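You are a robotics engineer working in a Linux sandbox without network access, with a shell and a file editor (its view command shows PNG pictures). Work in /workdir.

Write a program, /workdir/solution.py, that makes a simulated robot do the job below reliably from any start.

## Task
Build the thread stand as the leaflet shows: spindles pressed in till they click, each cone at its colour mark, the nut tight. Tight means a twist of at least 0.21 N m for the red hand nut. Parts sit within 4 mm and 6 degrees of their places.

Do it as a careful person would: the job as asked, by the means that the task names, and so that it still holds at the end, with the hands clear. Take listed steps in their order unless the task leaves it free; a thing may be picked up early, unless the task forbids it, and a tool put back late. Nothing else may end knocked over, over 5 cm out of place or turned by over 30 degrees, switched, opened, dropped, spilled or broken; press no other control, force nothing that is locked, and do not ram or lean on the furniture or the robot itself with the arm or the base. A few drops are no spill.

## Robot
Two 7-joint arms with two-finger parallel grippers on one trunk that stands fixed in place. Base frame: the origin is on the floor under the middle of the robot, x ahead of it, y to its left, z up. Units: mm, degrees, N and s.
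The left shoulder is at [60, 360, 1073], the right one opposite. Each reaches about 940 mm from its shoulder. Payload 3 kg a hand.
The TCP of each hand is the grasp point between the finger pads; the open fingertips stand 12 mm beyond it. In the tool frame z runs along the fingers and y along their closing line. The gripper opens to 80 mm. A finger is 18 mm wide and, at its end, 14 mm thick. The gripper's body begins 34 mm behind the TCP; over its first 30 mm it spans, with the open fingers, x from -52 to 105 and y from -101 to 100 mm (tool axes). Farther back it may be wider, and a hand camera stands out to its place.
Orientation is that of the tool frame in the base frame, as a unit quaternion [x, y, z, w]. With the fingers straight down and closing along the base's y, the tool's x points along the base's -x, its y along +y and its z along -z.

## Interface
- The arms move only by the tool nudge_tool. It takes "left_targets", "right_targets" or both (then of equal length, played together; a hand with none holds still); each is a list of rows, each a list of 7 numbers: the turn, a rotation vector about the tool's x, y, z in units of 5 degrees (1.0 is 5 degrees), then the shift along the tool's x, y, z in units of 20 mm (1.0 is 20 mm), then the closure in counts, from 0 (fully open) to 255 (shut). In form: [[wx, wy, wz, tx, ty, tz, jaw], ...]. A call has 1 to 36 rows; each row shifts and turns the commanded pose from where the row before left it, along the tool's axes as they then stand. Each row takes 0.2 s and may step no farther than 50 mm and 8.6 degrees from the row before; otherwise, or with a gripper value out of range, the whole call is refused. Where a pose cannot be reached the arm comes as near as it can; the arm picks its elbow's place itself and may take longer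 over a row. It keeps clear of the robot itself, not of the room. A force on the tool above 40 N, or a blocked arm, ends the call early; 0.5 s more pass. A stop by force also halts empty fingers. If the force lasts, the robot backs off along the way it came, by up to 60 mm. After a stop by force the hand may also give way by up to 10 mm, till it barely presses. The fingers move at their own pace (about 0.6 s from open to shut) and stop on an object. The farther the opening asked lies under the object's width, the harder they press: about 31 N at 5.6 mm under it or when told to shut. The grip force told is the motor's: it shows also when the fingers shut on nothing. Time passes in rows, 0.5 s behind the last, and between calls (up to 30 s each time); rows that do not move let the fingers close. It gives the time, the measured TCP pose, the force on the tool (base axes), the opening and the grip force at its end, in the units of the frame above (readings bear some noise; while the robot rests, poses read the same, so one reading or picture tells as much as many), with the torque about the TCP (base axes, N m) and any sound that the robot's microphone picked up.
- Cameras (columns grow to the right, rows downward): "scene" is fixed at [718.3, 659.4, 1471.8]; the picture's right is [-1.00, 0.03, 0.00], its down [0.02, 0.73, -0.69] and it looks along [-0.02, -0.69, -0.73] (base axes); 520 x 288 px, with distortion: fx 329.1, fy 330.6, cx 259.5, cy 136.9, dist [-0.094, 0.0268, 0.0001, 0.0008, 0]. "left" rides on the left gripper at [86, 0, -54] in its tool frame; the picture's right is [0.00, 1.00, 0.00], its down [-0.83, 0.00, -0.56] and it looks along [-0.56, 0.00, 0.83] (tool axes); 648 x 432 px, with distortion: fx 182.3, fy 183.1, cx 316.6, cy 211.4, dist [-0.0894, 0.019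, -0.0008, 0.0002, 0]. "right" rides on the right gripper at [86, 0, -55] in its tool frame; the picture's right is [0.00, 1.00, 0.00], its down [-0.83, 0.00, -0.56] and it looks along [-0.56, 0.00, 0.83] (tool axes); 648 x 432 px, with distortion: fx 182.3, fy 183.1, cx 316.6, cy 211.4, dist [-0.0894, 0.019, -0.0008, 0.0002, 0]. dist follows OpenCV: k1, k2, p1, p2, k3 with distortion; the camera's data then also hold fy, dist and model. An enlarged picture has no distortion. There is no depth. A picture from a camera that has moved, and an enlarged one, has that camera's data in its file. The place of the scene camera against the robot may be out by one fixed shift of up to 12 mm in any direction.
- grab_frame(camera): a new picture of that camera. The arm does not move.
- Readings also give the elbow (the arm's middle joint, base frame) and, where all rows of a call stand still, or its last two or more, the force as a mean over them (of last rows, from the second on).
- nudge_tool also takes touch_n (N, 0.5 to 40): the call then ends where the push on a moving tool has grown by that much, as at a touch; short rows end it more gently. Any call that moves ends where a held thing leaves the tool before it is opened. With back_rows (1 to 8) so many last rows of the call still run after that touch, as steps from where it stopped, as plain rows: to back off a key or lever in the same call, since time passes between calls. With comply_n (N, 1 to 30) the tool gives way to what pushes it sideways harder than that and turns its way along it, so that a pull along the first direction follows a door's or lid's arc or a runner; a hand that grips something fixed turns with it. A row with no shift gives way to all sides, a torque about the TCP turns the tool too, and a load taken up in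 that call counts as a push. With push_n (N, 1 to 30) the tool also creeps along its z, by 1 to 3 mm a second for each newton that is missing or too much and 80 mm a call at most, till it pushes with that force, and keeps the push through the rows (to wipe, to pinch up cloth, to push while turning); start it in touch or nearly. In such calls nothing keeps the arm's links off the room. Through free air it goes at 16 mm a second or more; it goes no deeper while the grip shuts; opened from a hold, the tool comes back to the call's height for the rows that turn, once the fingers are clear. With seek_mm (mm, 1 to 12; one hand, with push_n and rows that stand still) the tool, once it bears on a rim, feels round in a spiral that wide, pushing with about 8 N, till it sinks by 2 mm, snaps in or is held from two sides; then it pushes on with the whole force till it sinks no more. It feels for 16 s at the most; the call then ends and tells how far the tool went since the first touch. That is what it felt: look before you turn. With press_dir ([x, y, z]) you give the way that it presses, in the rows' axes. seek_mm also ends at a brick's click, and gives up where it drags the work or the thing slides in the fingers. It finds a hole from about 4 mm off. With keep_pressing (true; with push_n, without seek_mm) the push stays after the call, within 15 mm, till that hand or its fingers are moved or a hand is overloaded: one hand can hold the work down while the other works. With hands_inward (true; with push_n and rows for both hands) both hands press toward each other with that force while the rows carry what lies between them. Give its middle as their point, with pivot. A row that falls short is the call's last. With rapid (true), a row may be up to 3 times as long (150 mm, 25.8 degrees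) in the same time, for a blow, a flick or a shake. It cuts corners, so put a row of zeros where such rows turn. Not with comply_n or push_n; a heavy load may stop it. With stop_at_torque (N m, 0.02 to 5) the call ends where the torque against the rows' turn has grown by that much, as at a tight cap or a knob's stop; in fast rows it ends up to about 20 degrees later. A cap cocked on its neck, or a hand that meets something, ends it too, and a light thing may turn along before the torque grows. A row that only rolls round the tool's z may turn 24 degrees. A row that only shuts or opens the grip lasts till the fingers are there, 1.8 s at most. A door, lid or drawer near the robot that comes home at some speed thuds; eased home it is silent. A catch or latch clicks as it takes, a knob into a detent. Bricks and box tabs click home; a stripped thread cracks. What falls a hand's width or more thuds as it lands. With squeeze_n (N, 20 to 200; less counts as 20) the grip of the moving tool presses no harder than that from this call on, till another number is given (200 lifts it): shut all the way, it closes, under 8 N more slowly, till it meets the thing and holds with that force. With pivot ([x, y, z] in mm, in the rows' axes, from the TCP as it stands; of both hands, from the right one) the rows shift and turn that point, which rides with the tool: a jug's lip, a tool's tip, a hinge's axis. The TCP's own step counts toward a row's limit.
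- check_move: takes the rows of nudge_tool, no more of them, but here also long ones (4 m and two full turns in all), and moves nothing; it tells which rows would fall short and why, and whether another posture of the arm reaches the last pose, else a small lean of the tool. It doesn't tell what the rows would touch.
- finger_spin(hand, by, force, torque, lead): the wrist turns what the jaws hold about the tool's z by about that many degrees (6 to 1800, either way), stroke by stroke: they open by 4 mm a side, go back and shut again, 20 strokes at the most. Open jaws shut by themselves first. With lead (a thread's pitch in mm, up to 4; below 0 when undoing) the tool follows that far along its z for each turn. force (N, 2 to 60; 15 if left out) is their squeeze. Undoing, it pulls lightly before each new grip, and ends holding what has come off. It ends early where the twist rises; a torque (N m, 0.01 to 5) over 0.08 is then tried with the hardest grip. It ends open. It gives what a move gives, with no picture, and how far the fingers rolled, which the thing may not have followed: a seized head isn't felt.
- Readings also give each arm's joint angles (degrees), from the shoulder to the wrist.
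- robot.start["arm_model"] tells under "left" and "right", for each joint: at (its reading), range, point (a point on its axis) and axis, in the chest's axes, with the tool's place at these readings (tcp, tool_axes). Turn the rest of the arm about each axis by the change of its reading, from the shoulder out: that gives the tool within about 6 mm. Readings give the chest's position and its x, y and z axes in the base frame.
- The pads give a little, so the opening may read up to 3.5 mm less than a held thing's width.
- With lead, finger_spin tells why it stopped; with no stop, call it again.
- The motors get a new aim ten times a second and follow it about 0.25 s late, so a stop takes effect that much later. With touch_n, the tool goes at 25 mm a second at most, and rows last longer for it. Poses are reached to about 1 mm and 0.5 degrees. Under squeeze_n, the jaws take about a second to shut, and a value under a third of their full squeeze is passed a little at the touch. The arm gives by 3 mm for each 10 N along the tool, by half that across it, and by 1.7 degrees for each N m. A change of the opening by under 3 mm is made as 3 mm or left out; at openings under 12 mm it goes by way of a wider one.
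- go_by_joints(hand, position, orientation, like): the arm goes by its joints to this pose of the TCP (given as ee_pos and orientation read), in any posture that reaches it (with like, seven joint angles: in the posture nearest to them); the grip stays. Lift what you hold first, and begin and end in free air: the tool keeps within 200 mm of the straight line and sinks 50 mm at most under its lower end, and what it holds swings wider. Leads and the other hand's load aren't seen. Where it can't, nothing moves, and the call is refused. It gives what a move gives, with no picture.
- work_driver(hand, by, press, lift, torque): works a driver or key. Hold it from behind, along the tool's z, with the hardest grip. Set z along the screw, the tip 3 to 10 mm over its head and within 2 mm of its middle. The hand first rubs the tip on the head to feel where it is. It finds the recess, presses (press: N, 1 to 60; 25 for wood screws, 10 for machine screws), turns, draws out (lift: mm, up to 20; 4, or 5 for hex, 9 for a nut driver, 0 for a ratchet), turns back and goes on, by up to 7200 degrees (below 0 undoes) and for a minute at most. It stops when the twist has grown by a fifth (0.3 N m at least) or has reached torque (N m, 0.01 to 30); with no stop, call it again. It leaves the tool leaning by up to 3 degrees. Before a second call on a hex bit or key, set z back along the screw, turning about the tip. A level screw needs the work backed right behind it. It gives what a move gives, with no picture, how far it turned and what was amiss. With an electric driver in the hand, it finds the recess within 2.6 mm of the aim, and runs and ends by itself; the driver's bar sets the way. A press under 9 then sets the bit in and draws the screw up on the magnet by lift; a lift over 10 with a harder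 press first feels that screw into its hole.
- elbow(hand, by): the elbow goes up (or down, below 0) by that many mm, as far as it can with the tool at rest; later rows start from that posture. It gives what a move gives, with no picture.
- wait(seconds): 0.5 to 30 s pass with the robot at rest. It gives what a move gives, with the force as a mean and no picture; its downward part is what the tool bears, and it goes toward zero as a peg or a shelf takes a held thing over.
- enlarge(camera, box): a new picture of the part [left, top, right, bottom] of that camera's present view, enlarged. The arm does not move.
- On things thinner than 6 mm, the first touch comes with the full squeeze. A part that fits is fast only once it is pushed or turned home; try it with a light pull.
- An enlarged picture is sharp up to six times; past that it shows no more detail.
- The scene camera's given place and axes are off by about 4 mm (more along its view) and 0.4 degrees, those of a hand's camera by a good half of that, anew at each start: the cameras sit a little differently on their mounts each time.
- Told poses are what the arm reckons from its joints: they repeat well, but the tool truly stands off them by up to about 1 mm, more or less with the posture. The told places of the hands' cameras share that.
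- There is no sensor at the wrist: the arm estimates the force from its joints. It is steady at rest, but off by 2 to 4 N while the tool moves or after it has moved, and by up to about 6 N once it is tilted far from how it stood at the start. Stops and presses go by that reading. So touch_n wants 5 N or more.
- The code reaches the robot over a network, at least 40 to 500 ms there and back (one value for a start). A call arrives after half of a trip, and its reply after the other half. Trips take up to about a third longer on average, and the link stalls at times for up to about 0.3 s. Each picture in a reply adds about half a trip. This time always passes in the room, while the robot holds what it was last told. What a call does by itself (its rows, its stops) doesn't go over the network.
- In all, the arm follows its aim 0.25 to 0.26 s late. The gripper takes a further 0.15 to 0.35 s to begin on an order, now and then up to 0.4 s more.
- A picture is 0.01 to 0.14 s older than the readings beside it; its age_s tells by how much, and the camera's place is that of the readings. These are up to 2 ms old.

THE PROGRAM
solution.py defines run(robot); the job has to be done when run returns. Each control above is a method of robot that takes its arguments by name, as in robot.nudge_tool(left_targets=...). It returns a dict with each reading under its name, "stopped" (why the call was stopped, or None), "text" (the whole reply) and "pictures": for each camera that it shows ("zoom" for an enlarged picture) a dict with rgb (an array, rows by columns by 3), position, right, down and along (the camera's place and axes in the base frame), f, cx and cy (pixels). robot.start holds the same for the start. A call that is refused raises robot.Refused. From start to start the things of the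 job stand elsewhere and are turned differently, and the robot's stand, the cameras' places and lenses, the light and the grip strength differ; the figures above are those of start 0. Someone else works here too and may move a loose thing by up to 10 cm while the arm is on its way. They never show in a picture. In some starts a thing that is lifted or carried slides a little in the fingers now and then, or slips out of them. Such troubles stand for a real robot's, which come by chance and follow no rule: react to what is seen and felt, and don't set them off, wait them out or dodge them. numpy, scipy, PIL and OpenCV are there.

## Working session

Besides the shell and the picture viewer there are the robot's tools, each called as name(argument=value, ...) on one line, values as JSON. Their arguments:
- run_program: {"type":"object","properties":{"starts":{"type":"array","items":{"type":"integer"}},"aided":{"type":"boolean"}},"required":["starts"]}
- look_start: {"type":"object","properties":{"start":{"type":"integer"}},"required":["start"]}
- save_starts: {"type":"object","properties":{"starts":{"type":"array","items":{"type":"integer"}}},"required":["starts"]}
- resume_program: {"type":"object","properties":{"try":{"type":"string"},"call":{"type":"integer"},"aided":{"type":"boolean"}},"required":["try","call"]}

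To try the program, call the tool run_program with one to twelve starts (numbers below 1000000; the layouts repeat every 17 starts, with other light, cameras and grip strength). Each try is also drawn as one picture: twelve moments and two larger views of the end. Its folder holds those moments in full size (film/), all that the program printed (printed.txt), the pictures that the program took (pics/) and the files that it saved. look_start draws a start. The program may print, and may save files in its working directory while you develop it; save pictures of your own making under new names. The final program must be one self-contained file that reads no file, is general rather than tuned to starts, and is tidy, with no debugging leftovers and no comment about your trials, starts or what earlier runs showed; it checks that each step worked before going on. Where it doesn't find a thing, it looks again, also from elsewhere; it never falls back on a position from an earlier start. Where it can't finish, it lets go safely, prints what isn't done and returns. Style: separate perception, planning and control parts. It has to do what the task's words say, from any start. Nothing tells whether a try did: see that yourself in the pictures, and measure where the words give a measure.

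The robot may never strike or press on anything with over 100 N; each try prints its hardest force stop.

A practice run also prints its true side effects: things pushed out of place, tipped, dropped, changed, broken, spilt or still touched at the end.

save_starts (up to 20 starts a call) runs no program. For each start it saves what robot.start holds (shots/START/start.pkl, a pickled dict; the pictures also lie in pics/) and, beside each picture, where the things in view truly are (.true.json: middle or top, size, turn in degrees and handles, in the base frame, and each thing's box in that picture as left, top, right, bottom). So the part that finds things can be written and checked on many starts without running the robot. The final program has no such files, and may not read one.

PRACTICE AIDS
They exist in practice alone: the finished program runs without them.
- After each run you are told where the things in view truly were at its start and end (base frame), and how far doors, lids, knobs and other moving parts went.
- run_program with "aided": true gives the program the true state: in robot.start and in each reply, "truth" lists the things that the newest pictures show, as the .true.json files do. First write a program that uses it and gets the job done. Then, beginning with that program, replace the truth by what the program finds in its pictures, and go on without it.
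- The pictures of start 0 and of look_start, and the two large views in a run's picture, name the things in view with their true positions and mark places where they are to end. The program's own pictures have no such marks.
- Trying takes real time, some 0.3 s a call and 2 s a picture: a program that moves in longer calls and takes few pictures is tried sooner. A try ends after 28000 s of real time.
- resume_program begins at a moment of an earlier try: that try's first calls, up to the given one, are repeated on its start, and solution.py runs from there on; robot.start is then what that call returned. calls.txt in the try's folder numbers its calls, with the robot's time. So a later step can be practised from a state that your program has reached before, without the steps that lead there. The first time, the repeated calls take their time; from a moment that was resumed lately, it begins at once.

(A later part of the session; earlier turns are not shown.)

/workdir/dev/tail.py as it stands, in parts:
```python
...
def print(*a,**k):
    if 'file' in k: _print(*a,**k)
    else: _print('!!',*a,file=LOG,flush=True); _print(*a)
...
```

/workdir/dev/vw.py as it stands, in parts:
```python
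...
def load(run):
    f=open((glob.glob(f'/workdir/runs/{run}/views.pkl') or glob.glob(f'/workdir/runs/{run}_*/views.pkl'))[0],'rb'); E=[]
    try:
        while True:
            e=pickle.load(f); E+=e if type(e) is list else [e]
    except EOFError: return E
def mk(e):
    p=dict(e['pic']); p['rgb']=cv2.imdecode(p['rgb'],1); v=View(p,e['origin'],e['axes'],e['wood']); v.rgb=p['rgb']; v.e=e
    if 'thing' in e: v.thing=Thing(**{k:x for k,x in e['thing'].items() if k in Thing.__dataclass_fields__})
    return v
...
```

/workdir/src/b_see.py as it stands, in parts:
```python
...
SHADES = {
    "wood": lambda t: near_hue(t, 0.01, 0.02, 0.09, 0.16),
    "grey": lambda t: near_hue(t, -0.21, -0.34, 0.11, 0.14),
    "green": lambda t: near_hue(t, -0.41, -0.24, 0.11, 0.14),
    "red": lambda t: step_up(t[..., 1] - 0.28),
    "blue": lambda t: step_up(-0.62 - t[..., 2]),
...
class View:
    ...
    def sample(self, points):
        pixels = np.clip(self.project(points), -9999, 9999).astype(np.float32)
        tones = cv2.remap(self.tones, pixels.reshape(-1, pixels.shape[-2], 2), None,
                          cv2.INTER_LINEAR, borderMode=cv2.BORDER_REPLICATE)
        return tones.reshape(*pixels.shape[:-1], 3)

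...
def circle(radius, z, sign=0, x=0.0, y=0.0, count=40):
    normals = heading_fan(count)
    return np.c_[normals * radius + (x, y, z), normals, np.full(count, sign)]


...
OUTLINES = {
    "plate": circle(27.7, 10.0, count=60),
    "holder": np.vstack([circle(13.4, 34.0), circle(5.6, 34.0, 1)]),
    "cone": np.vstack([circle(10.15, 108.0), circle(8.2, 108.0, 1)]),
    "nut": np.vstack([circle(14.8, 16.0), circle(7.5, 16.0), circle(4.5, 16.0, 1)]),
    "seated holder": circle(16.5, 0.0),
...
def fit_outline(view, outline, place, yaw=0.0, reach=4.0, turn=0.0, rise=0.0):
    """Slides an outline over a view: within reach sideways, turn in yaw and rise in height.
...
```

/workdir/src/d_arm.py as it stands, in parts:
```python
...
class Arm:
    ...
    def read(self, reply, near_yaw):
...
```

```bash
cd /workdir && cat src/d_arm.py dev/tail.py dev/mk.sh
```

```text
# ================================================================== control
class Trouble(Exception):
    """A step did not work; another try may."""


class Lost(Exception):
    """The job cannot go on."""


class Arm:
    """Moves one hand. It keeps the pose wanted last, the pose commanded and the pose measured."""

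    def __init__(self, robot, side):
        self.robot, self.side, self.outward = robot, side, 1 if side == "left" else -1
        self.opening, self.hold, self.clicked = 80.0, None, False
        self.read(robot.start, 180.0 * self.outward)
        self.command(self.pose)
        self.linkage = Linkage(robot.start, side, self.pose)
        self.camera = Camera(robot, side)

    def read(self, reply, near_yaw):
        self.rotation = Rotation.from_quat(reply[f"{self.side}_orientation"])
        x, y, z = self.rotation.as_matrix().T
        self.pose = np.r_[reply[f"{self.side}_ee_pos"], near_yaw + wrap(bearing(y) + 90 - near_yaw),
                          np.degrees(np.arctan2(x[2], -z[2]))]
        self.force = np.array(reply[f"{self.side}_wrist_force"])
        self.twist = reply[f"{self.side}_torque"][2]
        self.gap, self.joints = reply[f"{self.side}_finger_gap"], reply[f"{self.side}_joint angles"]
        self.clicked |= bool(re.search("heard:.*(snap|click)", reply["text"]))

    def own(self, pose):
        """A pose of the left hand, mirrored if this is the right one."""
        return np.array(pose) * (1, self.outward, 1, self.outward, 1)

    def command(self, pose):
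        self.wanted, self.commanded = pose, (pose[:3], attitude(pose))

    def rows(self, path):
        rows, (place, rotation) = [], self.commanded
        for pose, turned_to in zip(path, attitude(path)):
            step = np.r_[(rotation.inv() * turned_to).as_rotvec(degrees=True) / 5,
                         rotation.inv().apply(pose[:3] - place) / 20]
            rows.append([*step.round(6).tolist(), 255 * (1 - self.opening / 80)])
            place, rotation = pose[:3], turned_to
        return {f"{self.side}_targets": rows}

    def follow(self, *stops, pace=35.0, turn_pace=7.0, rest=1, **guards):
        """Goes through the stops, pace mm a row. Returns whether it got through unstopped."""
        return self.play(waypoints(self.wanted, stops, pace, turn_pace), rest, **guards)

    def play(self, path, rest=1, **guards):
        path = np.vstack([path, *[path[-1]] * rest])
        for part in np.array_split(path, (len(path) + 35) // 36):
            reply = self.robot.nudge_tool(**self.rows(part), **guards)
            self.read(reply, part[len(part) // 2, 3])
            if reply["stopped"]:
                self.command(nearest(np.vstack([self.wanted, part]), self.pose)
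                             if "row's line" in reply["text"] else self.pose)
            else:
                self.command(part[-1])
            if self.hold and self.gap < 4:
                raise Trouble(f"the {self.hold.thing.name} slipped out of the fingers")
            if reply["stopped"]:
                return False
        return True

    def move(self, *stops, **options):
        """Goes through free air; a steady miss of the end is made good in the moves that follow."""
        if not self.follow(*stops, **options):
            raise Trouble("the hand was stopped on its way")
        miss = self.pose - self.wanted
        if np.any(np.abs(miss) > (15, 15, 15, 5, 5)):
            raise Trouble("the hand fell short of its place")
        trust = np.where(np.abs(miss) > (1.2, 1.2, 1.2, 0.7, 0.7), 0.8, 0.35)
        self.commanded = (self.wanted + trust * miss)[:3], Rotation.from_rotvec(
            trust[3:].max() * (self.rotation * self.commanded[1].inv()).as_rotvec()) * self.commanded[1]

    def take_posture(self, pose):
        """Goes to a pose by the joints, in the posture that the plans count on."""
        angles = self.linkage.solve(pose[None])[1][0]
        self.read(self.robot.go_by_joints(hand=self.side, position=pose[:3].tolist(), like=angles.tolist(),
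                                          orientation=attitude(pose).as_quat().tolist()), pose[3])
        self.command(pose)

    def settle(self, pose, point=np.zeros(3), slack=0.7):
        """Goes to a pose until a point of the tool frame is over where that pose puts it."""
        place = pose[:3] + attitude(pose).apply(point)
        for _ in range(3):
            self.move(pose, pace=10.0)
            if apart(self.locate(point), place) < slack + 0.004 * np.linalg.norm(point):
                break

    def lower(self, height, touch=6.0, pace=2.5):
        """Goes straight down to a TCP height. Returns False where it meets something before."""
        bottom, before = np.r_[self.wanted[:2], height, self.wanted[3:]], np.inf
        while not self.follow(bottom, pace=pace, touch_n=touch):
            if before - self.pose[2] < 1.5 or self.pose[2] < height + 1:
                return False
            before = self.pose[2]
        return True

    def rise(self, by, pace=10.0):
        self.move(np.r_[self.wanted[:2], self.pose[2] + by, self.wanted[3:]], pace=pace)

    def grip(self, opening):
        self.opening = opening
        row = [0.0] * 6 + [255 * (1 - opening / 80)]
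        self.read(self.robot.nudge_tool(**{f"{self.side}_targets": [row]}), self.pose[3])

    def locate(self, point):
        return self.pose[:3] + self.rotation.apply(point)

    def in_tool(self, points):
        return self.rotation.inv().apply(points - self.pose[:3])

    def wide(self):
        return self.camera.wide(self.pose[:3])

    def sight(self, thing, reach=6.0, sinks=(), behind=(), turn=3.0):
        """The thing as a close-up shows it near where it is expected, or None."""
        view = self.camera.close_up(self.in_tool(extent(thing, sinks)), self.pose[:3])
        return recognise(view, thing, reach, sinks, behind, turn)

    def sight_fallen(self, guess):
        reach = HEIGHT[guess.part] / 2 + 12
        points = guess.place + turned([(x, y, 0) for x in (-reach, reach) for y in (-30, 30)], guess.yaw)
        return recognise_fallen(self.camera.close_up(self.in_tool(points), self.pose[:3]), guess)

    def sight_held(self, thing, lean, reach, sinks=()):
        """The like for a held thing, in the frame of a hand at the origin with that lean."""
        tool = attitude((0, 0, 0, 0, lean))
        points = tool.inv().apply(extent(thing, sinks))
        return recognise(self.camera.close_up(points, np.zeros(3), tool.as_matrix()), thing, reach, sinks)




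# ======== DEV HARNESS
import pickle,time,traceback,os,sys
np.set_printoptions(precision=1,suppress=True,linewidth=200)
LOG=open('log.txt','w'); VIEWS=[]; STATE={'calls':0,'truth':None,'time':0}
def log(*a): print(*a,file=LOG,flush=True)
_print=print
def print(*a,**k):
    if 'file' in k: _print(*a,**k)
    else: _print('!!',*a,file=LOG,flush=True); _print(*a)
class Spy:
    def __init__(s,r): s.r=r; s.start=r.start; s.Refused=r.Refused
    def __getattr__(s,n):
        f=getattr(s.r,n)
        def g(**k):
            o=f(**k); STATE['calls']+=1; STATE['time']=o.get('time',STATE['time'])
            if o.get('truth'): STATE['truth']=o['truth']
            return o
        return g
def _wrap(cls,name,after=None,before=None):
    f=getattr(cls,name)
    def g(s,*a,**k):
        if before: before(s,*a,**k)
        r=f(s,*a,**k)
        if after: after(s,r,*a,**k)
        return r
    setattr(cls,name,g)
def _extra(t): return [l.replace('the force on the tool changed by as much as was asked','touch').replace('the commanded pose now','cmd')[:130] for l in t.split('\n') if not (l.startswith(('left','right','chest','time')) and ': ' in l and (l.split(': ')[1][:1] in '[-0123456789'))]
def _pl(f):
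    def g(s,p,*a,**k):
        try: return f(s,p,*a,**k)
        finally: _plog(s,0,p,*a,**k)
    return g
Arm.play=_pl(Arm.play)
_plog=(lambda s,r,p,*a,**k: log('   ',STATE['calls'],s.side[0],p[-1],'e',s.pose-p[-1],'F',s.force,'T',s.twist,'g',s.gap,'q%d,%d'%tuple(s.joints[1:3]),'touch' if 'touch_n' in k else '',_extra(s.text) or ''))
_wrap(Arm,'grip',lambda s,r,o: log('   ',STATE['calls'],s.side[0],'grip',o,s.gap,s.pose,'F',s.force,'T',s.twist,_extra(s.text) or ''))
def _tr(th):
    T=[t for t in STATE['truth'] or [] if (th.colour or {'boss':'base','socket':'base','stud':'mast'}.get(th.kind,th.kind)) in t['name'] and apart(t['centre'],th.place)<(30 if th.kind not in('boss',) else 140)]
    return [(t['centre'][:2],t['foot_top_z'],t['yaw'],t['tilt']) for t in T]
_fo=fit_outline
def fit_outline(*a,**k):
    r=_fo(*a,**k); STATE['q']=r[2]; STATE.setdefault('qs',[]).append(r); return r
_rec=recognise
def recognise(view,thing,reach,rise=(),behind=(),turn=3.0):
    STATE['qs']=[]; r=_rec(view,thing,reach,rise,behind,turn); VIEWS[-1]['thing']=dict(thing.__dict__); VIEWS[-1]['rise']=rise
    if r: STATE['q']=[x[2] for x in STATE['qs'] if x[0] is r.place][0]
    log('  see',len(VIEWS)-1,thing.name,thing.place,'d',r.place-thing.place if r else None,'yaw %.1f'%r.yaw if r else '','q %.2f'%STATE['q'],_tr(thing)); return r
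VF=open('views.pkl','wb')
def _flush():
    if VIEWS and VIEWS[-1]: pickle.dump(VIEWS[-1],VF); VF.flush(); VIEWS[-1]=None
def _held(s,r,th,*a,**k):
    h=s.hold
    for t in STATE['truth'] or []:
        if h.thing.kind in t['name'] and np.linalg.norm(t['centre']-s.pose[:3])<(110 if h.thing.kind=='mast' else 60) and (h.thing.kind=='cone')==('thread cone' in t['name']):
            log('  held',t['name'],'true centre in hand frame',turned(t['centre']-s.pose[:3],-s.pose[3]),'model',attitude((0,0,0,0,s.pose[4])).apply(h.foot)+HEIGHT[h.thing.kind]/2*UP,'tilt',t['tilt'])
_wrap(Arm,'sight_held',_held)
def _lost(s):
    log('RECOVER',[(t['name'],t['centre'],t['yaw'],t['tilt']) for t in STATE['truth'] or [] if t['tilt']>3 and 'leaflet' not in t['name']])
_wrap(Builder,'recover',lambda s,r,a: _lost(s))
_wrap(Builder,'take_fallen',before=lambda s,arm,t: log('NOTE take',t.thing.name,t.grip,t.pick,'->',t.goal.thing.kind,t.release,round(t.opening)))
_wrap(Builder,'put_back',before=lambda s,arm: log('NOTE put back'))
_rf=recognise_fallen
def recognise_fallen(view,g):
    STATE['qs']=[]; r=_rf(view,g); VIEWS[-1]['guess']=dict(g.__dict__)
    log('NOTE fallen',len(VIEWS)-1,g.name,(r or g).place,round((r or g).yaw),'q %.2f'%max(x[2] for x in STATE['qs']),bool(r),[(t['centre'],t['yaw'],t['tilt']) for t in STATE['truth'] or [] if t['tilt']>20 and g.part in t['name']]); return r
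SAB={}
_play=Arm.play
def _sab(s,path,rest=1,**k):
    if s.hold and s.hold.in_sight and SAB.get(s.hold.thing.kind) and len(path)>9 and np.ptp(path[:,:2],axis=0).max()>60:
        SAB[s.hold.thing.kind]-=1; rng=np.random.default_rng(int(s.pose[0]*10)); n=rng.integers(4,len(path)-2)
        _play(s,path[:n],0); h,s.hold=s.hold,None; s.follow(s.wanted+(0,0,0,0,-25),rest=0); s.grip(s.gap+25); s.grip(0.0); s.hold=h; log('NOTE sabotage',s.pose); raise Trouble('dropped')
    return _play(s,path,rest,**k)
Arm.play=_sab
_wrap(Arm,'take_posture',lambda s,r,p: log('NOTE posture',s.side,s.joints,s.pose-p))
_read=Arm.read
def _rd(s,reply,y): s.text=reply['text']; _read(s,reply,y)
Arm.read=_rd
def _keep(s,v,picture,tcp,tool=None):
    _flush(); p=dict(picture); p['rgb']=cv2.imencode('.png',p['rgb'])[1]
    VIEWS.append(dict(pic=p,origin=v.origin,axes=v.axes,wood=s.wood,tcp=tcp,truth=STATE['truth'],side=s.side,call=STATE['calls']))
_wrap(Camera,'view',_keep)
_wrap(Camera,'calibrate_on_parallax',lambda s,r,t,c,d: log('  parallax',d,c,s.place))
_wrap(Builder,'pick',before=lambda s,arm,t: log('PICK',t.thing.name,t.thing.place,t.grip,t.pick,'->',t.release))
_wrap(Builder,'survey',lambda s,r,*a,**k: log('  survey',len(VIEWS)-1,' '.join('%s%d'%(k[0],sum(t.kind==k for t in s.scene.loose)) for k in COUNT)))
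def _save(b,i):
    d=dict(step=i,scene=b.scene,arms={k:({n:v for n,v in a.__dict__.items() if n not in('robot','camera')},{n:v for n,v in a.camera.__dict__.items() if n!='robot'}) for k,a in b.arms.items()})
    pickle.dump(_plain(d),open('state_%02d.pkl'%i,'wb')); log('STEP',i,'calls',STATE['calls'],'time',STATE['time'])
def _plain(o):
    if isinstance(o,(Thing,Scene,Linkage,View,Hold,Grip)): return ('@',type(o).__name__,_plain(o.__dict__))
    if isinstance(o,dict): return {k:_plain(v) for k,v in o.items()}
    if type(o) in(list,tuple): return type(o)(_plain(v) for v in o)
    return o
def _rich(o):
    if type(o) is tuple and len(o)==3 and isinstance(o[0],str) and o[0]=='@':
        r=object.__new__(globals()[o[1]]); r.__dict__.update(_rich(o[2])); return r
    if isinstance(o,dict): return {k:_rich(v) for k,v in o.items()}
    if type(o) in(list,tuple): return type(o)(_rich(v) for v in o)
    return o
def _load(robot,blob):
    d=_rich(pickle.loads(blob)); b=object.__new__(Builder); b.robot=robot; b.scene=d['scene']; b.arms={}
    for k,(a,c) in d['arms'].items():
        arm=object.__new__(Arm); arm.__dict__.update(a); arm.robot=robot; arm.camera=object.__new__(Camera); arm.camera.__dict__.update(c); arm.camera.robot=robot; b.arms[k]=arm
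    b.linkages={k:a.linkage for k,a in b.arms.items()}
    return b,d['step']
def run(robot):
    robot=Spy(robot); t0=time.time()
    try:
        if RESUME: b,first=_load(robot,open(RESUME,'rb').read())
        else: b=Builder(robot); b.get_ready(); first=0
        for i,step in enumerate(b.steps()):
            if i<first or (ONLY and i not in ONLY): continue
            _save(b,i); log('====',step); b.fit(*step)
        _save(b,19)
        if 'extra' in globals(): extra(b)
        else: b.withdraw(); b.robot.grab_frame(camera='scene'); log('FINAL',[(t['name'],t['centre'],t['yaw'],t['tilt']) for t in STATE['truth'] or [] if re.search('bar|mast|nut|base',t['name'])])
    except Exception:
        log(traceback.format_exc()); _print(traceback.format_exc()[-100:])
        try:
            for a in b.arms.values(): a.wide()
            robot.grab_frame(camera='scene'); log([(t['name'],t['centre'],t['tilt']) for t in STATE['truth'] if t['tilt']>3])
        except Exception: pass
    finally:
        _flush(); log('END',STATE['calls'],STATE['time'],'real',round(time.time()-t0),'cpu',round(time.process_time()))
#!/bin/bash
# usage: mk.sh [RESUME=path] [ONLY=list] [EXTRA=file]   (env)
cd /workdir
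cat src/a_head.py src/b_see.py src/c_plan.py src/d_arm.py src/e_job.py > solution.py
if [ -z "$FINAL" ]; then
cat dev/tail.py >> solution.py
echo "RESUME='${RESUME}'; ONLY=[${ONLY}]" >> solution.py
[ -n "$EXTRA" ] && cat $EXTRA >> solution.py
fi
python3 -m py_compile solution.py
```

```bash
cd /workdir && cat src/e_job.py
```

```text
@dataclass
class Hold:
    """A part in the fingers, and the pose at which it was taken.

    Its foot is given in the tool frame; it is level at the hand's lean, and turned against its yaw.
    """
    thing: Thing
    origin: np.ndarray
    foot: np.ndarray
    lean: float
    turn: float = 0.0

    @property
    def in_sight(self):
        return self.lean < 60 and self.thing.kind in HANDLING

    def pose(self, place, yaw):
        pose = np.r_[place, yaw, self.lean]
        return shifted(pose, -attitude(pose).apply(self.foot))

    def cargo(self):
        """Points over the part's two ends, in the tool frame."""
        points = turned(underside(self.thing.kind), self.turn)
        points = np.vstack([points, points + HEIGHT[self.thing.kind] * UP])
        return self.foot + attitude((0, 0, 0, 0, self.lean)).inv().apply(points)


PARK = (700.0, 480.0, 1050.0, 20.0, 20.0)
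LOOKOUTS = ((690.0, 230.0, 1010.0, 0.0, 25.0), (800.0, 330.0, 1020.0, 0.0, 35.0),
            (680.0, 30.0, 1020.0, -10.0, 30.0), (660.0, 400.0, 1020.0, 10.0, 10.0))
PROBES = (((0, 0), (0, 0)), ((0, 0), (1.3, 0), (-1.3, 0), (0, 1.3), (0, -1.3)),
          ((0, 0), (2.6, 0), (-2.6, 0), (1.3, 1.3), (-1.3, -1.3), (1.3, -1.3), (-1.3, 1.3)))
TRIES = 12


class Builder:
    """Does the steps of the leaflet, checking each and trying again where one fails."""

    def __init__(self, robot):
        self.robot, self.scene = robot, Scene()
        self.arms = {side: Arm(robot, side) for side in ("left", "right")}
        self.linkages = {side: arm.linkage for side, arm in self.arms.items()}

    # -------------------------------------------------------------- getting about
    def travel(self, arm, pose, extra=()):
        cargo = arm.hold and arm.hold.cargo()
        route = plan_route(self.scene, arm.linkage, arm.pose, pose, arm.gap, cargo, extra)
        arm.move(*route, pace=25.0 if arm.hold else 40.0, turn_pace=6.0 if arm.hold else 7.5)

    def park(self, arm):
        if np.abs(arm.wanted - arm.own(PARK)).max() > 1:
            self.travel(arm, arm.own(PARK))

    def use(self, side):
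        """The arm of this side with its elbow up, once the other is out of its way."""
        arm = self.arms[side]
        self.park(self.arms["right" if side == "left" else "left"])
        if abs(arm.joints[2]) > 70 and not arm.hold:
            arm.follow(np.r_[arm.pose[:2], 1100.0, arm.pose[3:]])
            arm.take_posture(shifted(arm.own(LOOKOUTS[0]), 90 * UP))
        return arm

    def nearer_arm(self, place):
        return self.use("left" if place[1] > 0 else "right")

    # -------------------------------------------------------------- looking
    def survey(self, arm, area=WORK_AREA):
        view = arm.wide()
        self.scene.notice(find_parts(view, area, self.scene.fitted), view, area)
        return view

    def look_at(self, arm, place, height, reach=150.0):
        self.travel(arm, plan_look(arm.linkage, place, height))
        return self.survey(arm, around(place, reach))

    def look_around(self):
        """Yields views of the table from one place after another."""
        for lookout, side in itertools.product(LOOKOUTS, self.arms):
            arm = self.use(side)
            self.travel(arm, arm.own(lookout))
            yield self.survey(arm)

    def get_ready(self):
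        """Turns the hands, calibrates their cameras and finds the base and the parts."""
        for arm in self.arms.values():
            arm.move(arm.own((640.0, 260.0, 1030.0, 90.0, 0.0)), arm.own(LOOKOUTS[0]), rest=2)
        for arm in self.arms.values():
            arm.camera.calibrate_on_fingers(80.0)
            arm.camera.wood = table_tone(arm.wide())
        self.locate_base([self.survey(arm) for arm in self.arms.values()])
        self.locate_rack()
        for side in self.arms:
            self.calibrate(self.use(side))

    def locate_base(self, views):
        found = next(filter(None, map(find_base, itertools.chain(views, self.look_around()))), None)
        if not found:
            raise Lost("the base is nowhere to be seen")
        self.scene.move_base(*found)

    def locate_rack(self):
        scene = self.scene
        for _ in itertools.chain([None], self.look_around()):
            if scene.parts("spindle"):
                middle = np.median([spindle.place for spindle in scene.parts("spindle")], axis=0)
                view = self.look_at(self.nearer_arm(middle), middle, 1030.0)
                found = find_rack(view, scene.parts("spindle"))
                if found:
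                    return scene.set_rack(*found)
        raise Lost("the rack of spindles is nowhere to be seen")

    def calibrate(self, arm):
        """Sights the mast's socket from two heights, which gives the camera's tilt and the base's place."""
        socket, sightings = self.scene.goal("mast", 0.0).guide, []
        for height in (TABLE + 260.0, TABLE + 90.0):
            self.travel(arm, overhead(socket.place, height, arm.linkage.azimuth(socket.place), 35.0))
            sightings.append((arm.sight(socket), arm.pose[2]))
        (far, top), (near, bottom) = sightings
        if far and near:
            arm.camera.calibrate_on_parallax(arm.rotation, top - bottom, far.place - near.place)
            self.scene.base.place = self.scene.base.place + near.place - socket.place

    def sight_placed(self, arm, part):
        """Looks whether a part stands where it should, with the camera straight over it."""
        if part.kind == "holder":
            return arm.sight(Thing("seated holder", part.place))
        return arm.sight(part, sinks=(0, -7) if part.kind == "nut" else ())

    def examine(self, guess):
        """Looks closely at what may be a fallen part, and notes it if it is one."""
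        scene, arm = self.scene, self.nearer_arm(guess.place)
        view = self.look_at(arm, guess.place, TABLE + 135.0 + 0.3 * HEIGHT[guess.part])
        guess = spot_fallen(view, guess.part, guess.colour, around(guess.place, 150), scene.things())
        thing = guess and arm.sight_fallen(guess)
        scene.fallen += [thing] if thing else []
        return thing

    def search(self, kind, colour, first_views=()):
        """Looks for a part that has gone missing, upright or on its side."""
        scene = self.scene
        for view in itertools.chain(first_views, self.look_around()):
            if scene.lacks(kind, colour) and kind in TAPERS:
                guess = spot_fallen(view, kind, colour, around(view.origin, 330), scene.things())
                if guess:
                    self.examine(guess)
            if not scene.lacks(kind, colour):
                return

    # -------------------------------------------------------------- taking
    def pick(self, arm, transfer):
        thing, grip, yaw = transfer.thing, transfer.grip, transfer.pick[3]
        scene, handling = self.scene, HANDLING[thing.kind]
        arm.grip(handling.opening)
        hover = transfer.pick.copy()
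        hover[2] = thing.place[2] + HEIGHT[thing.kind] + FINGERTIP_DROP + 14
        hover[2] = safe_height(scene, arm.linkage, hover[None], arm.opening, without=thing)
        self.travel(arm, hover)
        self.survey(arm, around(thing.place, 170))
        seen = thing in scene.loose and (arm.sight(thing) or arm.sight(thing, sinks=(0, -12, -24)))
        if not seen:
            scene.loose = [other for other in scene.loose if other is not thing]
            raise Trouble(f"the {thing.name} is no longer where it was")
        if handling.faces:
            yaw += wrap(seen.yaw - yaw, 90)
        thing.place, thing.yaw = seen.place, seen.yaw
        pose = grip.pose(thing.place, yaw)
        if not has_room(scene, arm.linkage, pose, thing):
            raise Trouble(f"there is no longer room for the hand at the {thing.name}")
        self.take(arm, thing, pose)
        scene.loose.remove(thing)

    def descend(self, arm, pose, feel=0.0):
        """Goes down round a thing to a pose, or up to feel mm farther, till just off the table."""
        start = arm.wanted[2]
        arm.settle(np.r_[pose[:2], start, pose[3:]])
        arm.lower(pose[2] - feel, touch=8.0, pace=5.0)
        if arm.pose[2] > pose[2] + 2.5 + feel / 2:
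            arm.rise(start - arm.pose[2])
            raise Trouble("the hand met something on its way down")
        if feel:
            arm.rise(0.8)

    def close(self, arm, hold, least, most):
        """Shuts the fingers on a part whose width lies between least and most."""
        opening = arm.opening
        arm.grip(0.0)
        if not least < arm.gap < most:
            arm.grip(opening)
            arm.rise(30.0)
            raise Trouble(f"the fingers did not close on the {hold.thing.name}")
        arm.hold, arm.clicked = hold, False

    def take(self, arm, thing, pose):
        self.descend(arm, pose)
        hold = Hold(thing, pose, arm.in_tool(thing.place) * (1, 0, 1), arm.pose[4], thing.yaw - pose[3])
        self.close(arm, hold, HANDLING[thing.kind].width - 4.5, HANDLING[thing.kind].width + 4.5)

    def take_fallen(self, arm, transfer):
        thing, pose, part = transfer.thing, transfer.pick, transfer.goal.thing
        arm.grip(transfer.opening)
        hover = pose.copy()
        hover[2] = safe_height(self.scene, arm.linkage, pose[None], arm.opening, doubt=0.0)
        self.travel(arm, hover)
        self.scene.fallen.remove(thing)
        radius, taper = TAPERS[thing.part]
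        self.descend(arm, pose, 4.0 if radius < 10 else 0.0)
        if part.kind == thing.kind:
            middle = thing.place[2] * UP + pose[:3] * (1, 1, 0) + transfer.grip.behind * heading(pose[3])
            hold = Hold(part, pose, arm.in_tool(middle) * (1, 0, 1), arm.pose[4], part.yaw - transfer.release[3])
        else:
            foot = thing.point(-HEIGHT[thing.part] / 2, 0.0, radius)
            hold = Hold(part, pose, arm.in_tool(foot) * (1, 0, 1), arm.pose[4] + 90 + taper)
        self.close(arm, hold, 1.1 * radius, 2 * radius + 3)

    # -------------------------------------------------------------- putting
    def check_hold(self, arm, to_foot):
        """Measures anew where the part sits in the fingers."""
        hold = arm.hold
        kind, upright = hold.thing.kind, attitude((0, 0, 0, 0, hold.lean))
        expected = Thing(kind, upright.apply(hold.foot), hold.turn)
        sinks = (0, 12, 24) if HEIGHT[kind] > 50 else (3,)
        foot = (arm.sight_held(expected, hold.lean, 8.0, sinks) or expected).place
        if to_foot and f"{kind} foot" in OUTLINES:
            end = arm.sight_held(Thing(f"{kind} foot", foot), hold.lean, 6.0)
            if end:
                hold.lean -= np.degrees((end.place[0] - foot[0]) / HEIGHT[kind])
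                foot = end.place
        hold.foot = upright.inv().apply(foot)

    def aim(self, arm, transfer, closely):
        """Brings the part beside its goal, and measures both the goal and the hold from there."""
        goal, hold, yaw = transfer.goal, arm.hold, transfer.release[3]
        kind, place = goal.thing.kind, goal.thing.place
        aside = (-28, 28 * np.sign(heading(yaw)[1])) if kind == "bar" else (-SHAPES[kind][0][4] - 22, 0)
        aside = turned((*aside, 0), yaw) * bool(goal.guide and hold.in_sight)
        pose = hold.pose(np.r_[place[:2], goal.mouth + 14] + aside, yaw)
        pose[2] = safe_height(self.scene, arm.linkage, pose[None], arm.gap, hold.cargo(), 0.0)
        self.travel(arm, pose)
        if hold.in_sight:
            self.check_hold(arm, closely or kind == "mast")
            seen = arm.sight(goal.guide, 9.0) if goal.guide else goal.thing
            if not seen:
                raise Trouble(f"the place for the {kind} is not where it was")
            place[:2] = seen.place[:2]

    def put(self, arm, transfer):
        """Carries the held part to its goal and lowers it, feeling round where it does not go in."""
        goal, hold, yaw = transfer.goal, arm.hold, transfer.release[3]
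        part = goal.thing
        lowest = transfer.release[2] - transfer.grip.above
        enough = lowest + 12 if not goal.guide else goal.mouth - 2.5 if part.kind == "nut" else lowest + 3

        def pose(height, offset=(0.0, 0.0)):
            return hold.pose(np.r_[part.place[:2] + turned((*offset, 0), yaw)[:2], height], yaw)

        arm.rise(45.0 if hold.thing.place[2] > TABLE + 1 else 10.0, pace=6.0)
        for round_, offsets in enumerate(PROBES):
            self.aim(arm, transfer, round_ > 0)
            arm.move(pose(max(goal.mouth + 12, arm.locate(hold.foot)[2])), rest=0)
            for offset in offsets:
                arm.settle(pose(max(goal.mouth, lowest) + 5, offset), hold.foot)
                arm.lower(pose(lowest - 3 * (lowest < part.place[2] + 0.5))[2])
                if arm.locate(hold.foot)[2] < enough:
                    return
                arm.rise(goal.mouth + 5 - arm.locate(hold.foot)[2])
        raise Trouble(f"the {part.kind} does not go in")

    def let_go(self, arm, part, clear=TABLE):
        """Opens the fingers, rises over the height clear, and brings the camera over the part."""
        arm.hold = None
        arm.grip(HANDLING[part.part].opening + 10 * (part.kind != part.part))
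        height = max(clear, part.place[2] + HEIGHT[part.kind], arm.pose[2] - 20) + FINGERTIP_DROP + 14
        usual = 15 < arm.wanted[4] < 60
        stops = np.array([arm.wanted, overhead(part.place, height, *arm.wanted[3:]) if usual else arm.wanted])
        stops[:, 2] = height
        stops[:, 2] = safe_height(self.scene, arm.linkage, stops, arm.opening, extra=[part])
        arm.move(*stops, pace=14.0)
        if not usual:
            self.travel(arm, plan_look(arm.linkage, part.place, stops[0, 2] + 20), [part])

    def press_home(self, arm):
        """Pushes the held spindle down, a little harder each time, until it clicks."""
        start, pose = arm.pose, arm.wanted
        while not arm.clicked and arm.force[2] < 32 and pose[2] > start[2] - 40:
            pose = shifted(pose, np.r_[0.6 * (start - arm.pose)[:2], -3.0])
            arm.follow(pose, pace=1.5)
        arm.follow(np.r_[start[:2], arm.pose[2], arm.wanted[3:]], pace=4.0)
        if not arm.clicked:
            raise Trouble("the spindle did not click")

    def tighten(self, arm):
        """Turns the held nut down stroke by stroke, till the pads slip on it with twist to spare.

        The twist of slipping pads swings with the nut's twelve flats, so the strokes end at three angles.
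        """
        hold, axis = arm.hold, self.scene.goal("nut", 0.0).thing.place
        yaws = arm.pose[3] + np.arange(-100, 101, 5.0)
        first, last = stroke_range(arm.linkage, np.array([hold.pose(axis + 8 * UP, yaw) for yaw in yaws]))
        height, turns, twists = arm.locate(hold.foot)[2] - axis[2], 0.0, []
        arm.hold = None
        while turns < 9.5:
            end = yaws[first] + 10 * (len(twists) % 3)
            stroke = np.linspace(arm.wanted[3], end, int(abs(arm.wanted[3] - end) / 8) + 2)
            place = axis + (height - 2.5 * (turns < 1.4)) * UP
            arm.play(np.array([hold.pose(place, yaw) for yaw in stroke]), rest=1)
            loaded, turns = arm.twist, turns + (stroke[0] - arm.pose[3]) / 360
            arm.grip(HANDLING["nut"].opening)
            twists.append(loaded - arm.twist)
            if len(twists) > 80 or turns > 4.5 and sorted(twists[-6:])[-2] > 1.3 * TIGHT:
                break
            height = 3.5 if turns < 1.4 else 1.0
            arm.move(hold.pose(axis + height * UP, yaws[last]), turn_pace=8.4, rest=0)
            arm.grip(0.0)
        print(np.round(twists, 2).tolist())
        return max(twists[-9:])

    def straighten(self, arm, grip, nut):
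        """Turns mast and bar back within the play of the socket, which tightening has taken up."""
        axis, bar = self.scene.goal("nut", 0.0).thing.place, self.scene.goal("bar", 0.0).thing
        for _ in range(3):
            bar.place[:2] = nut.place[:2]
            seen = arm.sight(bar, 4.0, behind=[nut], turn=9.0)
            skew = wrap(seen.yaw - bar.yaw, 180) if seen else 0.0
            if abs(skew) < 1.5 and apart(nut.place, axis) < 2.5:
                return
            nut.place[2] = axis[2]
            pose = grip.pose(nut.place, arm.linkage.azimuth(axis))
            self.take(arm, nut, pose)
            hold, arm.hold, nut.place = arm.hold, None, axis.copy()
            arm.follow(hold.pose(axis, pose[3] - np.clip(skew, -5, 5)), pace=1.0, turn_pace=1.0, rest=3)
            self.let_go(arm, nut)
            nut = self.sight_placed(arm, nut) or nut

    def finish(self, arm, transfer, final):
        """Makes the part fast where that is called for, lets it go and checks that it is in its place."""
        part = transfer.goal.thing
        if final and part.kind == "spindle":
            self.press_home(arm)
            part.place[2] = TABLE + SPINDLE_HOME
        twist = self.tighten(arm) if final and part.kind == "nut" else None
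        self.let_go(arm, part, transfer.goal.mouth)
        seen = self.sight_placed(arm, part)
        if not seen:
            raise Trouble(f"the {part.name} is not where it was put")
        if twist is not None:
            if twist < TIGHT or seen.place[2] > part.place[2] + 4:
                raise Trouble("the nut is not tight yet")
            self.straighten(arm, transfer.grip, seen)
        (self.scene.fitted if final else self.scene.loose).append(part)

    # -------------------------------------------------------------- the steps
    def rescue(self, thing):
        """Stands a fallen part up, or lays it where that can be done. Returns whether a hand could."""
        scene = self.scene
        scene.fallen.remove(thing)
        thing = self.examine(thing)
        if not thing:
            raise Trouble("the fallen part is no longer where it was")
        transfer = plan_righting(scene, self.linkages, thing) or plan_fetch(scene, self.linkages, thing)
        if not transfer:
            return False
        arm, part = self.use(transfer.grip.side), transfer.goal.thing
        part.colour = thing.colour
        self.take_fallen(arm, transfer)
        self.put(arm, transfer)
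        if part.kind == thing.kind:
            self.let_go(arm, part)
            scene.fallen.append(part)
        else:
            self.finish(arm, transfer, False)
        return True

    def attempt(self, goal):
        """Moves one part, to its goal or on the way there."""
        scene, kind, colour = self.scene, goal.thing.kind, goal.thing.colour
        if not scene.parts(kind, colour) + scene.parts(f"fallen {kind}", colour):
            self.search(kind, colour)
        if any(self.rescue(thing) for thing in scene.parts(f"fallen {kind}", colour)):
            return
        things = scene.parts(kind, colour)
        there = [thing for thing in things if apart(thing.place, goal.thing.place) < 10]
        transfer = plan_next(scene, self.linkages, there or things, goal)
        if not transfer:
            raise Trouble(f"no {goal.thing.name} is to be had")
        arm = self.use(transfer.grip.side)
        transfer.goal.thing.colour = colour
        self.pick(arm, transfer)
        self.underway = transfer.goal is goal
        if not (there and self.underway):
            self.put(arm, transfer)
        self.finish(arm, transfer, self.underway)

    def put_back(self, arm):
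        hold = arm.hold
        pose = hold.origin.copy()
        pose[2] = safe_height(self.scene, arm.linkage, pose[None], arm.gap, hold.cargo(), 0.0)
        self.travel(arm, pose)
        arm.lower(hold.origin[2] - 2)
        self.let_go(arm, hold.thing)

    def recover(self, goal):
        """Frees the hands after a mishap, and finds out where the part and the base are now."""
        scene, part = self.scene, goal.thing
        for arm in [arm for arm in self.arms.values() if arm.hold or arm.opening == 0]:
            hold, kept = arm.hold, arm.hold and arm.gap > 4
            if kept:
                self.put_back(arm)
            arm.hold = None
            arm.grip(max(arm.opening, arm.gap + 14))
            if hold and (kept or part.kind == "mast") and hold.in_sight:
                scene.loose.append(hold.thing)
            self.look_at(arm, arm.pose[:3], max(arm.pose[2], 980.0), 300.0)
            self.last_view = arm.wide()
        if self.underway:
            arm = self.nearer_arm(part.place)
            self.locate_base([self.look_at(arm, scene.base.place, 1030.0)])
            self.travel(arm, plan_look(arm.linkage, part.place, max(goal.mouth, TABLE + 150) + 30))
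            seen = self.sight_placed(arm, part)
            if seen:
                scene.loose = [thing for thing in scene.loose if thing.kind != "mast" or part.kind != "mast"]
                (scene.loose if part.kind in ("spindle", "nut") else scene.fitted).append(part)
            self.underway = False
        if scene.lacks(part.kind, part.colour):
            self.search(part.kind, part.colour, filter(None, [self.last_view]))
        self.last_view = None

    def fit(self, kind, station=0.0, colour=""):
        scene, troubled = self.scene, False
        count, self.underway, self.last_view = len(scene.fitted), False, None
        for _ in range(TRIES):
            try:
                if troubled:
                    self.recover(scene.goal(kind, station, colour))
                troubled = False
                if len(scene.fitted) == count:
                    self.attempt(scene.goal(kind, station, colour))
                if len(scene.fitted) > count:
                    return
            except Trouble as trouble:
                print(f"Trying again: {trouble}.")
                troubled = True
        raise Lost(f"the {colour} {kind} could not be fitted")

    def steps(self):
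        cones = sorted(self.scene.marks.items(), key=lambda mark: mark[1])
        return [*((kind, station) for kind in ("spindle", "plate", "holder") for station in STATIONS),
                *(("cone", station, colour) for colour, station in cones),
                ("mast",), ("bar",), ("nut",)]

    def withdraw(self):
        for arm in self.arms.values():
            self.park(arm)


def run(robot):
    builder = Builder(robot)
    builder.get_ready()
    for step in builder.steps():
        builder.fit(*step)
    builder.withdraw()
```

```bash
cd /workdir && cat tmp/q.py; echo ------; cat dev/t_plan.py; echo ------; cat dev/dg.py; echo -----; cat dev/lg.sh; echo ----; cat dev/ed.py; nproc; free -g
```

```text
import sys; sys.argv=['x']
exec(open('/workdir/dev/vw.py').read())
import collections
Q=collections.defaultdict(list)
for run in ('021_start0','021_start4','021_start9','021_start10','021_start12','021_start13'):
    for i,e in enumerate(load(run)):
        t=e.get('thing')
        if t and t['kind']=='cone' and t['colour']:
            v=mk(e); t=v.thing; p=fit_outline(v,OUTLINES['cone'],t.place,0,6.)[0]
            Q[t.colour].append(SHADES[t.colour.replace("white", "light")](v.sample(circle(14.0, 98.0)[:, :3] + p)).mean())
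        if t and t['kind']=='holder' and t['place'][2]>770 and e['rise']:
            v=mk(e); Q['seated'].append(fit_outline(v,OUTLINES['seated holder'],v.thing.place,0,6.)[2])
        if t and t['kind']=='plate' and t['place'][2]>770:
            v=mk(e); Q['bare plate'].append(fit_outline(v,OUTLINES['seated holder'],v.thing.place+10*UP,0,6.)[2])
        if t and t['kind']=='spindle' and 750<t['place'][2]<770 and e['rise']:
            v=mk(e); Q['bare boss'].append(fit_outline(v,OUTLINES['plate'],v.thing.place*(1,1,0)+772*UP,0,6.)[2])
for k,v in Q.items(): print(k,len(v),np.percentile(v,[0,50,100]))
------
import pickle,time,json,glob,sys
exec(''.join(open(f'src/{n}.py').read() for n in ('a_head','b_see','c_plan')))
np.set_printoptions(precision=1,suppress=True,linewidth=220)
def layout(n):
    s=pickle.load(open(f'shots/{n}/start.pkl','rb')); T={}
    for f in glob.glob(f'shots/{n}/pics/*.true.json'):
        for t in json.load(open(f))['things']: T[t['name'],tuple(t['centre'])]=t
    sc=Scene()
    for t in T.values():
        k=[k for k in ('base','plate','holder','bar','mast','cone') if k in t['name']]
        if not k: continue
        k=k[0]; th=Thing(k,np.array([*t['centre'][:2],745. if k=='mast' else 740.]),t['yaw']+90,t['name'].split()[0] if k=='cone' else '')
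        if k=='base': sc.base=th
        else: sc.loose.append(th)
        if k=='mast':
            sc.rack=Thing('rack',th.point(0,-90,-5),th.yaw)
            sc.loose+=[Thing('spindle',th.point(0,-45*i)) for i in (1,2,3,4)]
    L={side:Linkage(s,side,np.r_[s[side+'_ee_pos'],y,0]) for side,y in (('left',180),('right',-180))}
    return sc,L
if __name__=='__main__':
  for n in map(int,sys.argv[1:]):
    sc,L=layout(n); t0=time.time(); out=[]
    steps=[(k,s,'') for k in('spindle','plate','holder') for s in STATIONS]+[('cone',s,c) for s,c in zip(STATIONS[::-1],COLOURS[::-1])]+[('mast',0,''),('bar',0,'')]
    for k,s,c in steps:
        g=sc.goal(k,s); txt=k[0]+':'
        for _ in range(3):
            tr=plan_next(sc,L,sc.parts(k,c),g)
            if not tr: txt+='FAIL(%d)'%len(sc.parts(k,c)); break
            sc.loose.remove(tr.thing); tr.goal.thing.colour=c
            d=tr.release[2]-tr.grip.above-tr.goal.thing.place[2]
            txt+='%s%d/%d,%d'%(tr.grip.side[0].upper(),tr.grip.lean,tr.pick[3],tr.release[3])+('^%d'%d if d>0.5 else '')+('b%d'%tr.grip.behind if k=='bar' else '')
            if tr.goal is g:
                if k=='spindle': g.thing.place[2]=756
                sc.fitted.append(g.thing); break
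            txt+='>>'; sc.loose.append(tr.goal.thing)
        out.append(txt)
    print(n,' '.join(out),'%.0fs'%(time.time()-t0))
------
import sys,re,glob,numpy as np
def short(l,w=150):
    l=re.sub(r'\s+',' ',l.strip()).replace('[ ','[').replace(' ]',']'); l=re.sub(r'\.0([],])',r'\1',l); l=re.sub(r"\((right|left) hand\)|; the commanded.*|; cmd .*",'',l); return l[:w]
vec=lambda s: np.array(s.split(),float)
for d in sorted(sum((glob.glob('/workdir/runs/'+a+'*') for a in sys.argv[1:]),[]),key=lambda d:(d.split('/')[-1][:3],int(d.split('start')[-1]))):
    L=open(d+'/log.txt').read().split('\n'); print('##',d.split('/')[-1],L[-2]); step=''; 
    for l in L:
        out=None
        if l.startswith('===='): step=re.sub(r"[()' ]|\.0",'',l[5:])[:12]
        elif (l.startswith('!!') and not l.startswith('!! [')) or l.startswith('NOTE') or (l.startswith('RECOVER') and len(l)>12): out=short(l,200)
        elif l.startswith('  see'):
            q=float(re.search(r' q (\S+)',l)[1]); m=re.search(r' d \[(.*?)\]',l)
            if not m or np.abs(vec(m[1])).max()>4: out=short(l,120)
        elif l.startswith('  held'):
            a,b=[vec(x) for x in re.findall(r'\[(.*?)\]',l)]; t=int(l.split()[-1])
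            if np.abs(a-b).max()>2.5 or t>2: out='held off %s tilt %d'%((a-b).round(1),t)
        elif re.search(r'left the tool|out of reach|heard: (?!snap)|blocked|above 40|slid',l): out=short(re.sub(r' F \[.*?\] T \S+','',l),190)
        if out: print(' ',step,out)
-----
#!/bin/bash
# lg.sh RUN_start PATTERN N : N lines from the last match of PATTERN
f=/workdir/runs/$1/log.txt; n=$(grep -n -E "$2" $f | tail -1 | cut -d: -f1)
sed -n "$n,$((n+${3:-30}))p" $f | sed -E "s/  +/ /g; s/\[ /[/g; s/ \]/]/g; s/\(right hand\)|\(left hand\)//; s/; cmd lies on the row's line.*//; s/\.0([],])/\1/g" | cut -c1-${W:-170}
----
def sub(f,a,b,n=1):
    s=open(f).read(); assert s.count(a)>=1,(f,a); open(f,'w').write(s.replace(a,b) if n==0 else s.replace(a,b,n))
def cut(f,a,b,new=''):
    """replace from the start of a up to (not including) b; returns the old text"""
    s=open(f).read(); i=s.index(a); j=s.index(b,i+1) if b else len(s); open(f,'w').write(s[:i]+new+s[j:]); return s[i:j]
A,B,C,D,E,T=(*('/workdir/src/%s.py'%n for n in ('a_head','b_see','c_plan','d_arm','e_job')),'/workdir/dev/tail.py')
2
               total        used        free      shared  buff/cache   available
Mem:               3           0           3           0           0           3
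Swap:              0           0           0
```

```bash
cd /workdir && sed -i "s/        if t and t\['kind'\]=='holder'/        elif t and t['kind']=='holder'/; s/        if t and t\['kind'\]=='plate'/        elif t and t['kind']=='plate'/; s/        if t and t\['kind'\]=='spindle'/        elif t and t['kind']=='spindle'/" tmp/q.py && time python3 tmp/q.py; time python3 dev/t_plan.py 0 3
```

```text
bare boss 25 [0.12 0.19 0.31]
bare plate 24 [0.2  0.29 0.43]
seated 24 [0.67 0.79 0.85]
yellow 12 [0.7  0.96 0.98]
blue 12 [0.65 0.84 0.96]
white 12 [0.06 0.42 0.97]
red 12 [0.72 0.87 0.99]
0 s:R40/-5,35 s:R35/0,30 s:R25/5,25 s:R35/10,20 p:L20/-45,-15^35 p:R40/-37,0^13 p:R20/4,30^43 p:R25/7,20^33 h:L20/-24,-15^15 h:L20/-33,-20^23 h:R35/39,0^11 h:R25/19,20^14 c:R25/41,20 c:L25/1,-30 c:L20/-6,-20 c:L20/-4,35 m:R30/-8,0 b:L40/83,270b0 28s
3 s:R40/-55,29>>L25/-21,-16 s:R40/0,29 s:R40/5,24 s:R50/15,-16 p:L40/-49,-21^3 p:R40/-31,29^40 p:R20/4,24^43 p:R40/-44,19^6 h:L35/-36,-16^11 h:L35/-21,-6^11 h:R20/-37,24^23 h:R35/33,19^11 c:L40/-9,-31 c:L35/-2,-31 c:L20/-9,-21 c:L20/-3,29 m:R30/-1,-6 b:R40/-84,-276b0 21s
real	0m3.831s
user	0m3.421s
sys	0m0.475s

real	0m49.848s
user	0m45.266s
sys	0m4.764s
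```

```bash
cd /workdir && cat > tmp/q2.py <<'E'
import sys; sys.argv=['x']
exec(open('/workdir/dev/vw.py').read())
np.set_printoptions(precision=2,suppress=True)
for run in ('021_start0','021_start4','021_start9','021_start10','021_start12','021_start13','021_start11'):
    for i,e in enumerate(load(run)):
        t=e.get('thing')
        if t and t['kind']=='cone' and t['colour']=='white':
            v=mk(e); t=v.thing; p=fit_outline(v,OUTLINES['cone'],t.place,0,6.)[0]
            T=v.sample(circle(14.0, 98.0)[:, :3] + p)
            print(run,i,t.place.round(),np.median(T,0),SHADES['light'](T).mean().round(2),[SHADES[c](T).mean().round(2) for c in ('red','blue','yellow','grey','wood')])
E
python3 tmp/q2.py; cat dev/vw.py
```

```text
021_start0 82 [817. 243. 740.] [-0.4  -0.14 -0.17] 0.1 [np.float32(0.0), np.float32(0.0), np.float32(0.0), np.float32(0.17), np.float32(0.16)]
021_start0 87 [808.  67. 782.] [ 0.61 -0.2  -0.29] 0.97 [np.float32(0.0), np.float32(0.0), np.float32(0.0), np.float32(0.88), np.float32(0.0)]
021_start4 88 [896. 257. 740.] [-0.41 -0.15 -0.19] 0.13 [np.float32(0.0), np.float32(0.0), np.float32(0.0), np.float32(0.25), np.float32(0.1)]
021_start4 91 [835.  63. 782.] [ 0.49 -0.2  -0.29] 0.96 [np.float32(0.0), np.float32(0.0), np.float32(0.0), np.float32(0.88), np.float32(0.0)]
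021_start9 85 [814. 235. 740.] [-0.27 -0.16 -0.18] 0.24 [np.float32(0.0), np.float32(0.0), np.float32(0.0), np.float32(0.24), np.float32(0.11)]
021_start9 88 [798.  67. 782.] [ 0.51 -0.21 -0.28] 0.93 [np.float32(0.0), np.float32(0.0), np.float32(0.0), np.float32(0.81), np.float32(0.0)]
021_start10 87 [944. 195. 740.] [-0.51 -0.16 -0.2 ] 0.06 [np.float32(0.0), np.float32(0.0), np.float32(0.0), np.float32(0.32), np.float32(0.01)]
021_start10 90 [781.  71. 782.] [ 0.44 -0.2  -0.28] 0.95 [np.float32(0.0), np.float32(0.0), np.float32(0.0), np.float32(0.83), np.float32(0.0)]
021_start12 82 [804. 226. 740.] [-0.3  -0.17 -0.19] 0.2 [np.float32(0.0), np.float32(0.0), np.float32(0.0), np.float32(0.27), np.float32(0.11)]
021_start12 85 [789.  60. 782.] [ 0.77 -0.28 -0.29] 0.6 [np.float32(0.0), np.float32(0.0), np.float32(0.0), np.float32(0.6), np.float32(0.0)]
021_start13 80 [837. 232. 740.] [-0.27 -0.17 -0.18] 0.24 [np.float32(0.0), np.float32(0.0), np.float32(0.0), np.float32(0.29), np.float32(0.09)]
021_start13 85 [784.  76. 782.] [ 0.67 -0.21 -0.28] 0.94 [np.float32(0.0), np.float32(0.0), np.float32(0.0), np.float32(0.83), np.float32(0.0)]
import glob,pickle,time,sys,os
exec(''.join(open(f'/workdir/src/{n}.py').read() for n in ('a_head','b_see')))
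np.set_printoptions(precision=2,suppress=True,linewidth=220)
def load(run):
    f=open((glob.glob(f'/workdir/runs/{run}/views.pkl') or glob.glob(f'/workdir/runs/{run}_*/views.pkl'))[0],'rb'); E=[]
    try:
        while True:
            e=pickle.load(f); E+=e if type(e) is list else [e]
    except EOFError: return E
def mk(e):
    p=dict(e['pic']); p['rgb']=cv2.imdecode(p['rgb'],1); v=View(p,e['origin'],e['axes'],e['wood']); v.rgb=p['rgb']; v.e=e
    if 'thing' in e: v.thing=Thing(**{k:x for k,x in e['thing'].items() if k in Thing.__dataclass_fields__})
    return v
def draw(v,outline=None,place=None,yaw=0,label=''):
    im=v.rgb[:,:,::-1].copy()
    if outline is not None:
        for u,w in v.project(turned(outline[:,:3],yaw)+place): cv2.circle(im,(int(u*8),int(w*8)),8,(0,0,255),-1,cv2.LINE_AA,3)
    cv2.putText(im,label,(3,16),0,0.6,(0,255,255),1); return im
def sheet(ims,cols,W=432):
    ims=[cv2.resize(i,(W,W*2//3),interpolation=cv2.INTER_AREA) for i in ims]
    while len(ims)%cols: ims.append(0*ims[0])
    cv2.imwrite('/workdir/tmp/m.png',np.vstack([np.hstack(ims[i:i+cols]) for i in range(0,len(ims),cols)]))
if __name__=='__main__' and len(sys.argv)>3:
    E=load(sys.argv[1]); ims=[]
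    for i in sys.argv[3:]:
        v=mk(E[int(i)])
        if os.environ.get('O') and hasattr(v,'thing'):
            t=v.thing; p,y,q=fit_outline(v,OUTLINES[t.kind],t.place,t.yaw,6,3 if t.kind in('bar','mast') else 0); ims.append(draw(v,OUTLINES[t.kind],p,y,'%s q%.2f'%(i,q)))
        else: ims.append(draw(v,label=i))
    sheet(ims,int(sys.argv[2]),int(os.environ.get('W',432)))
```

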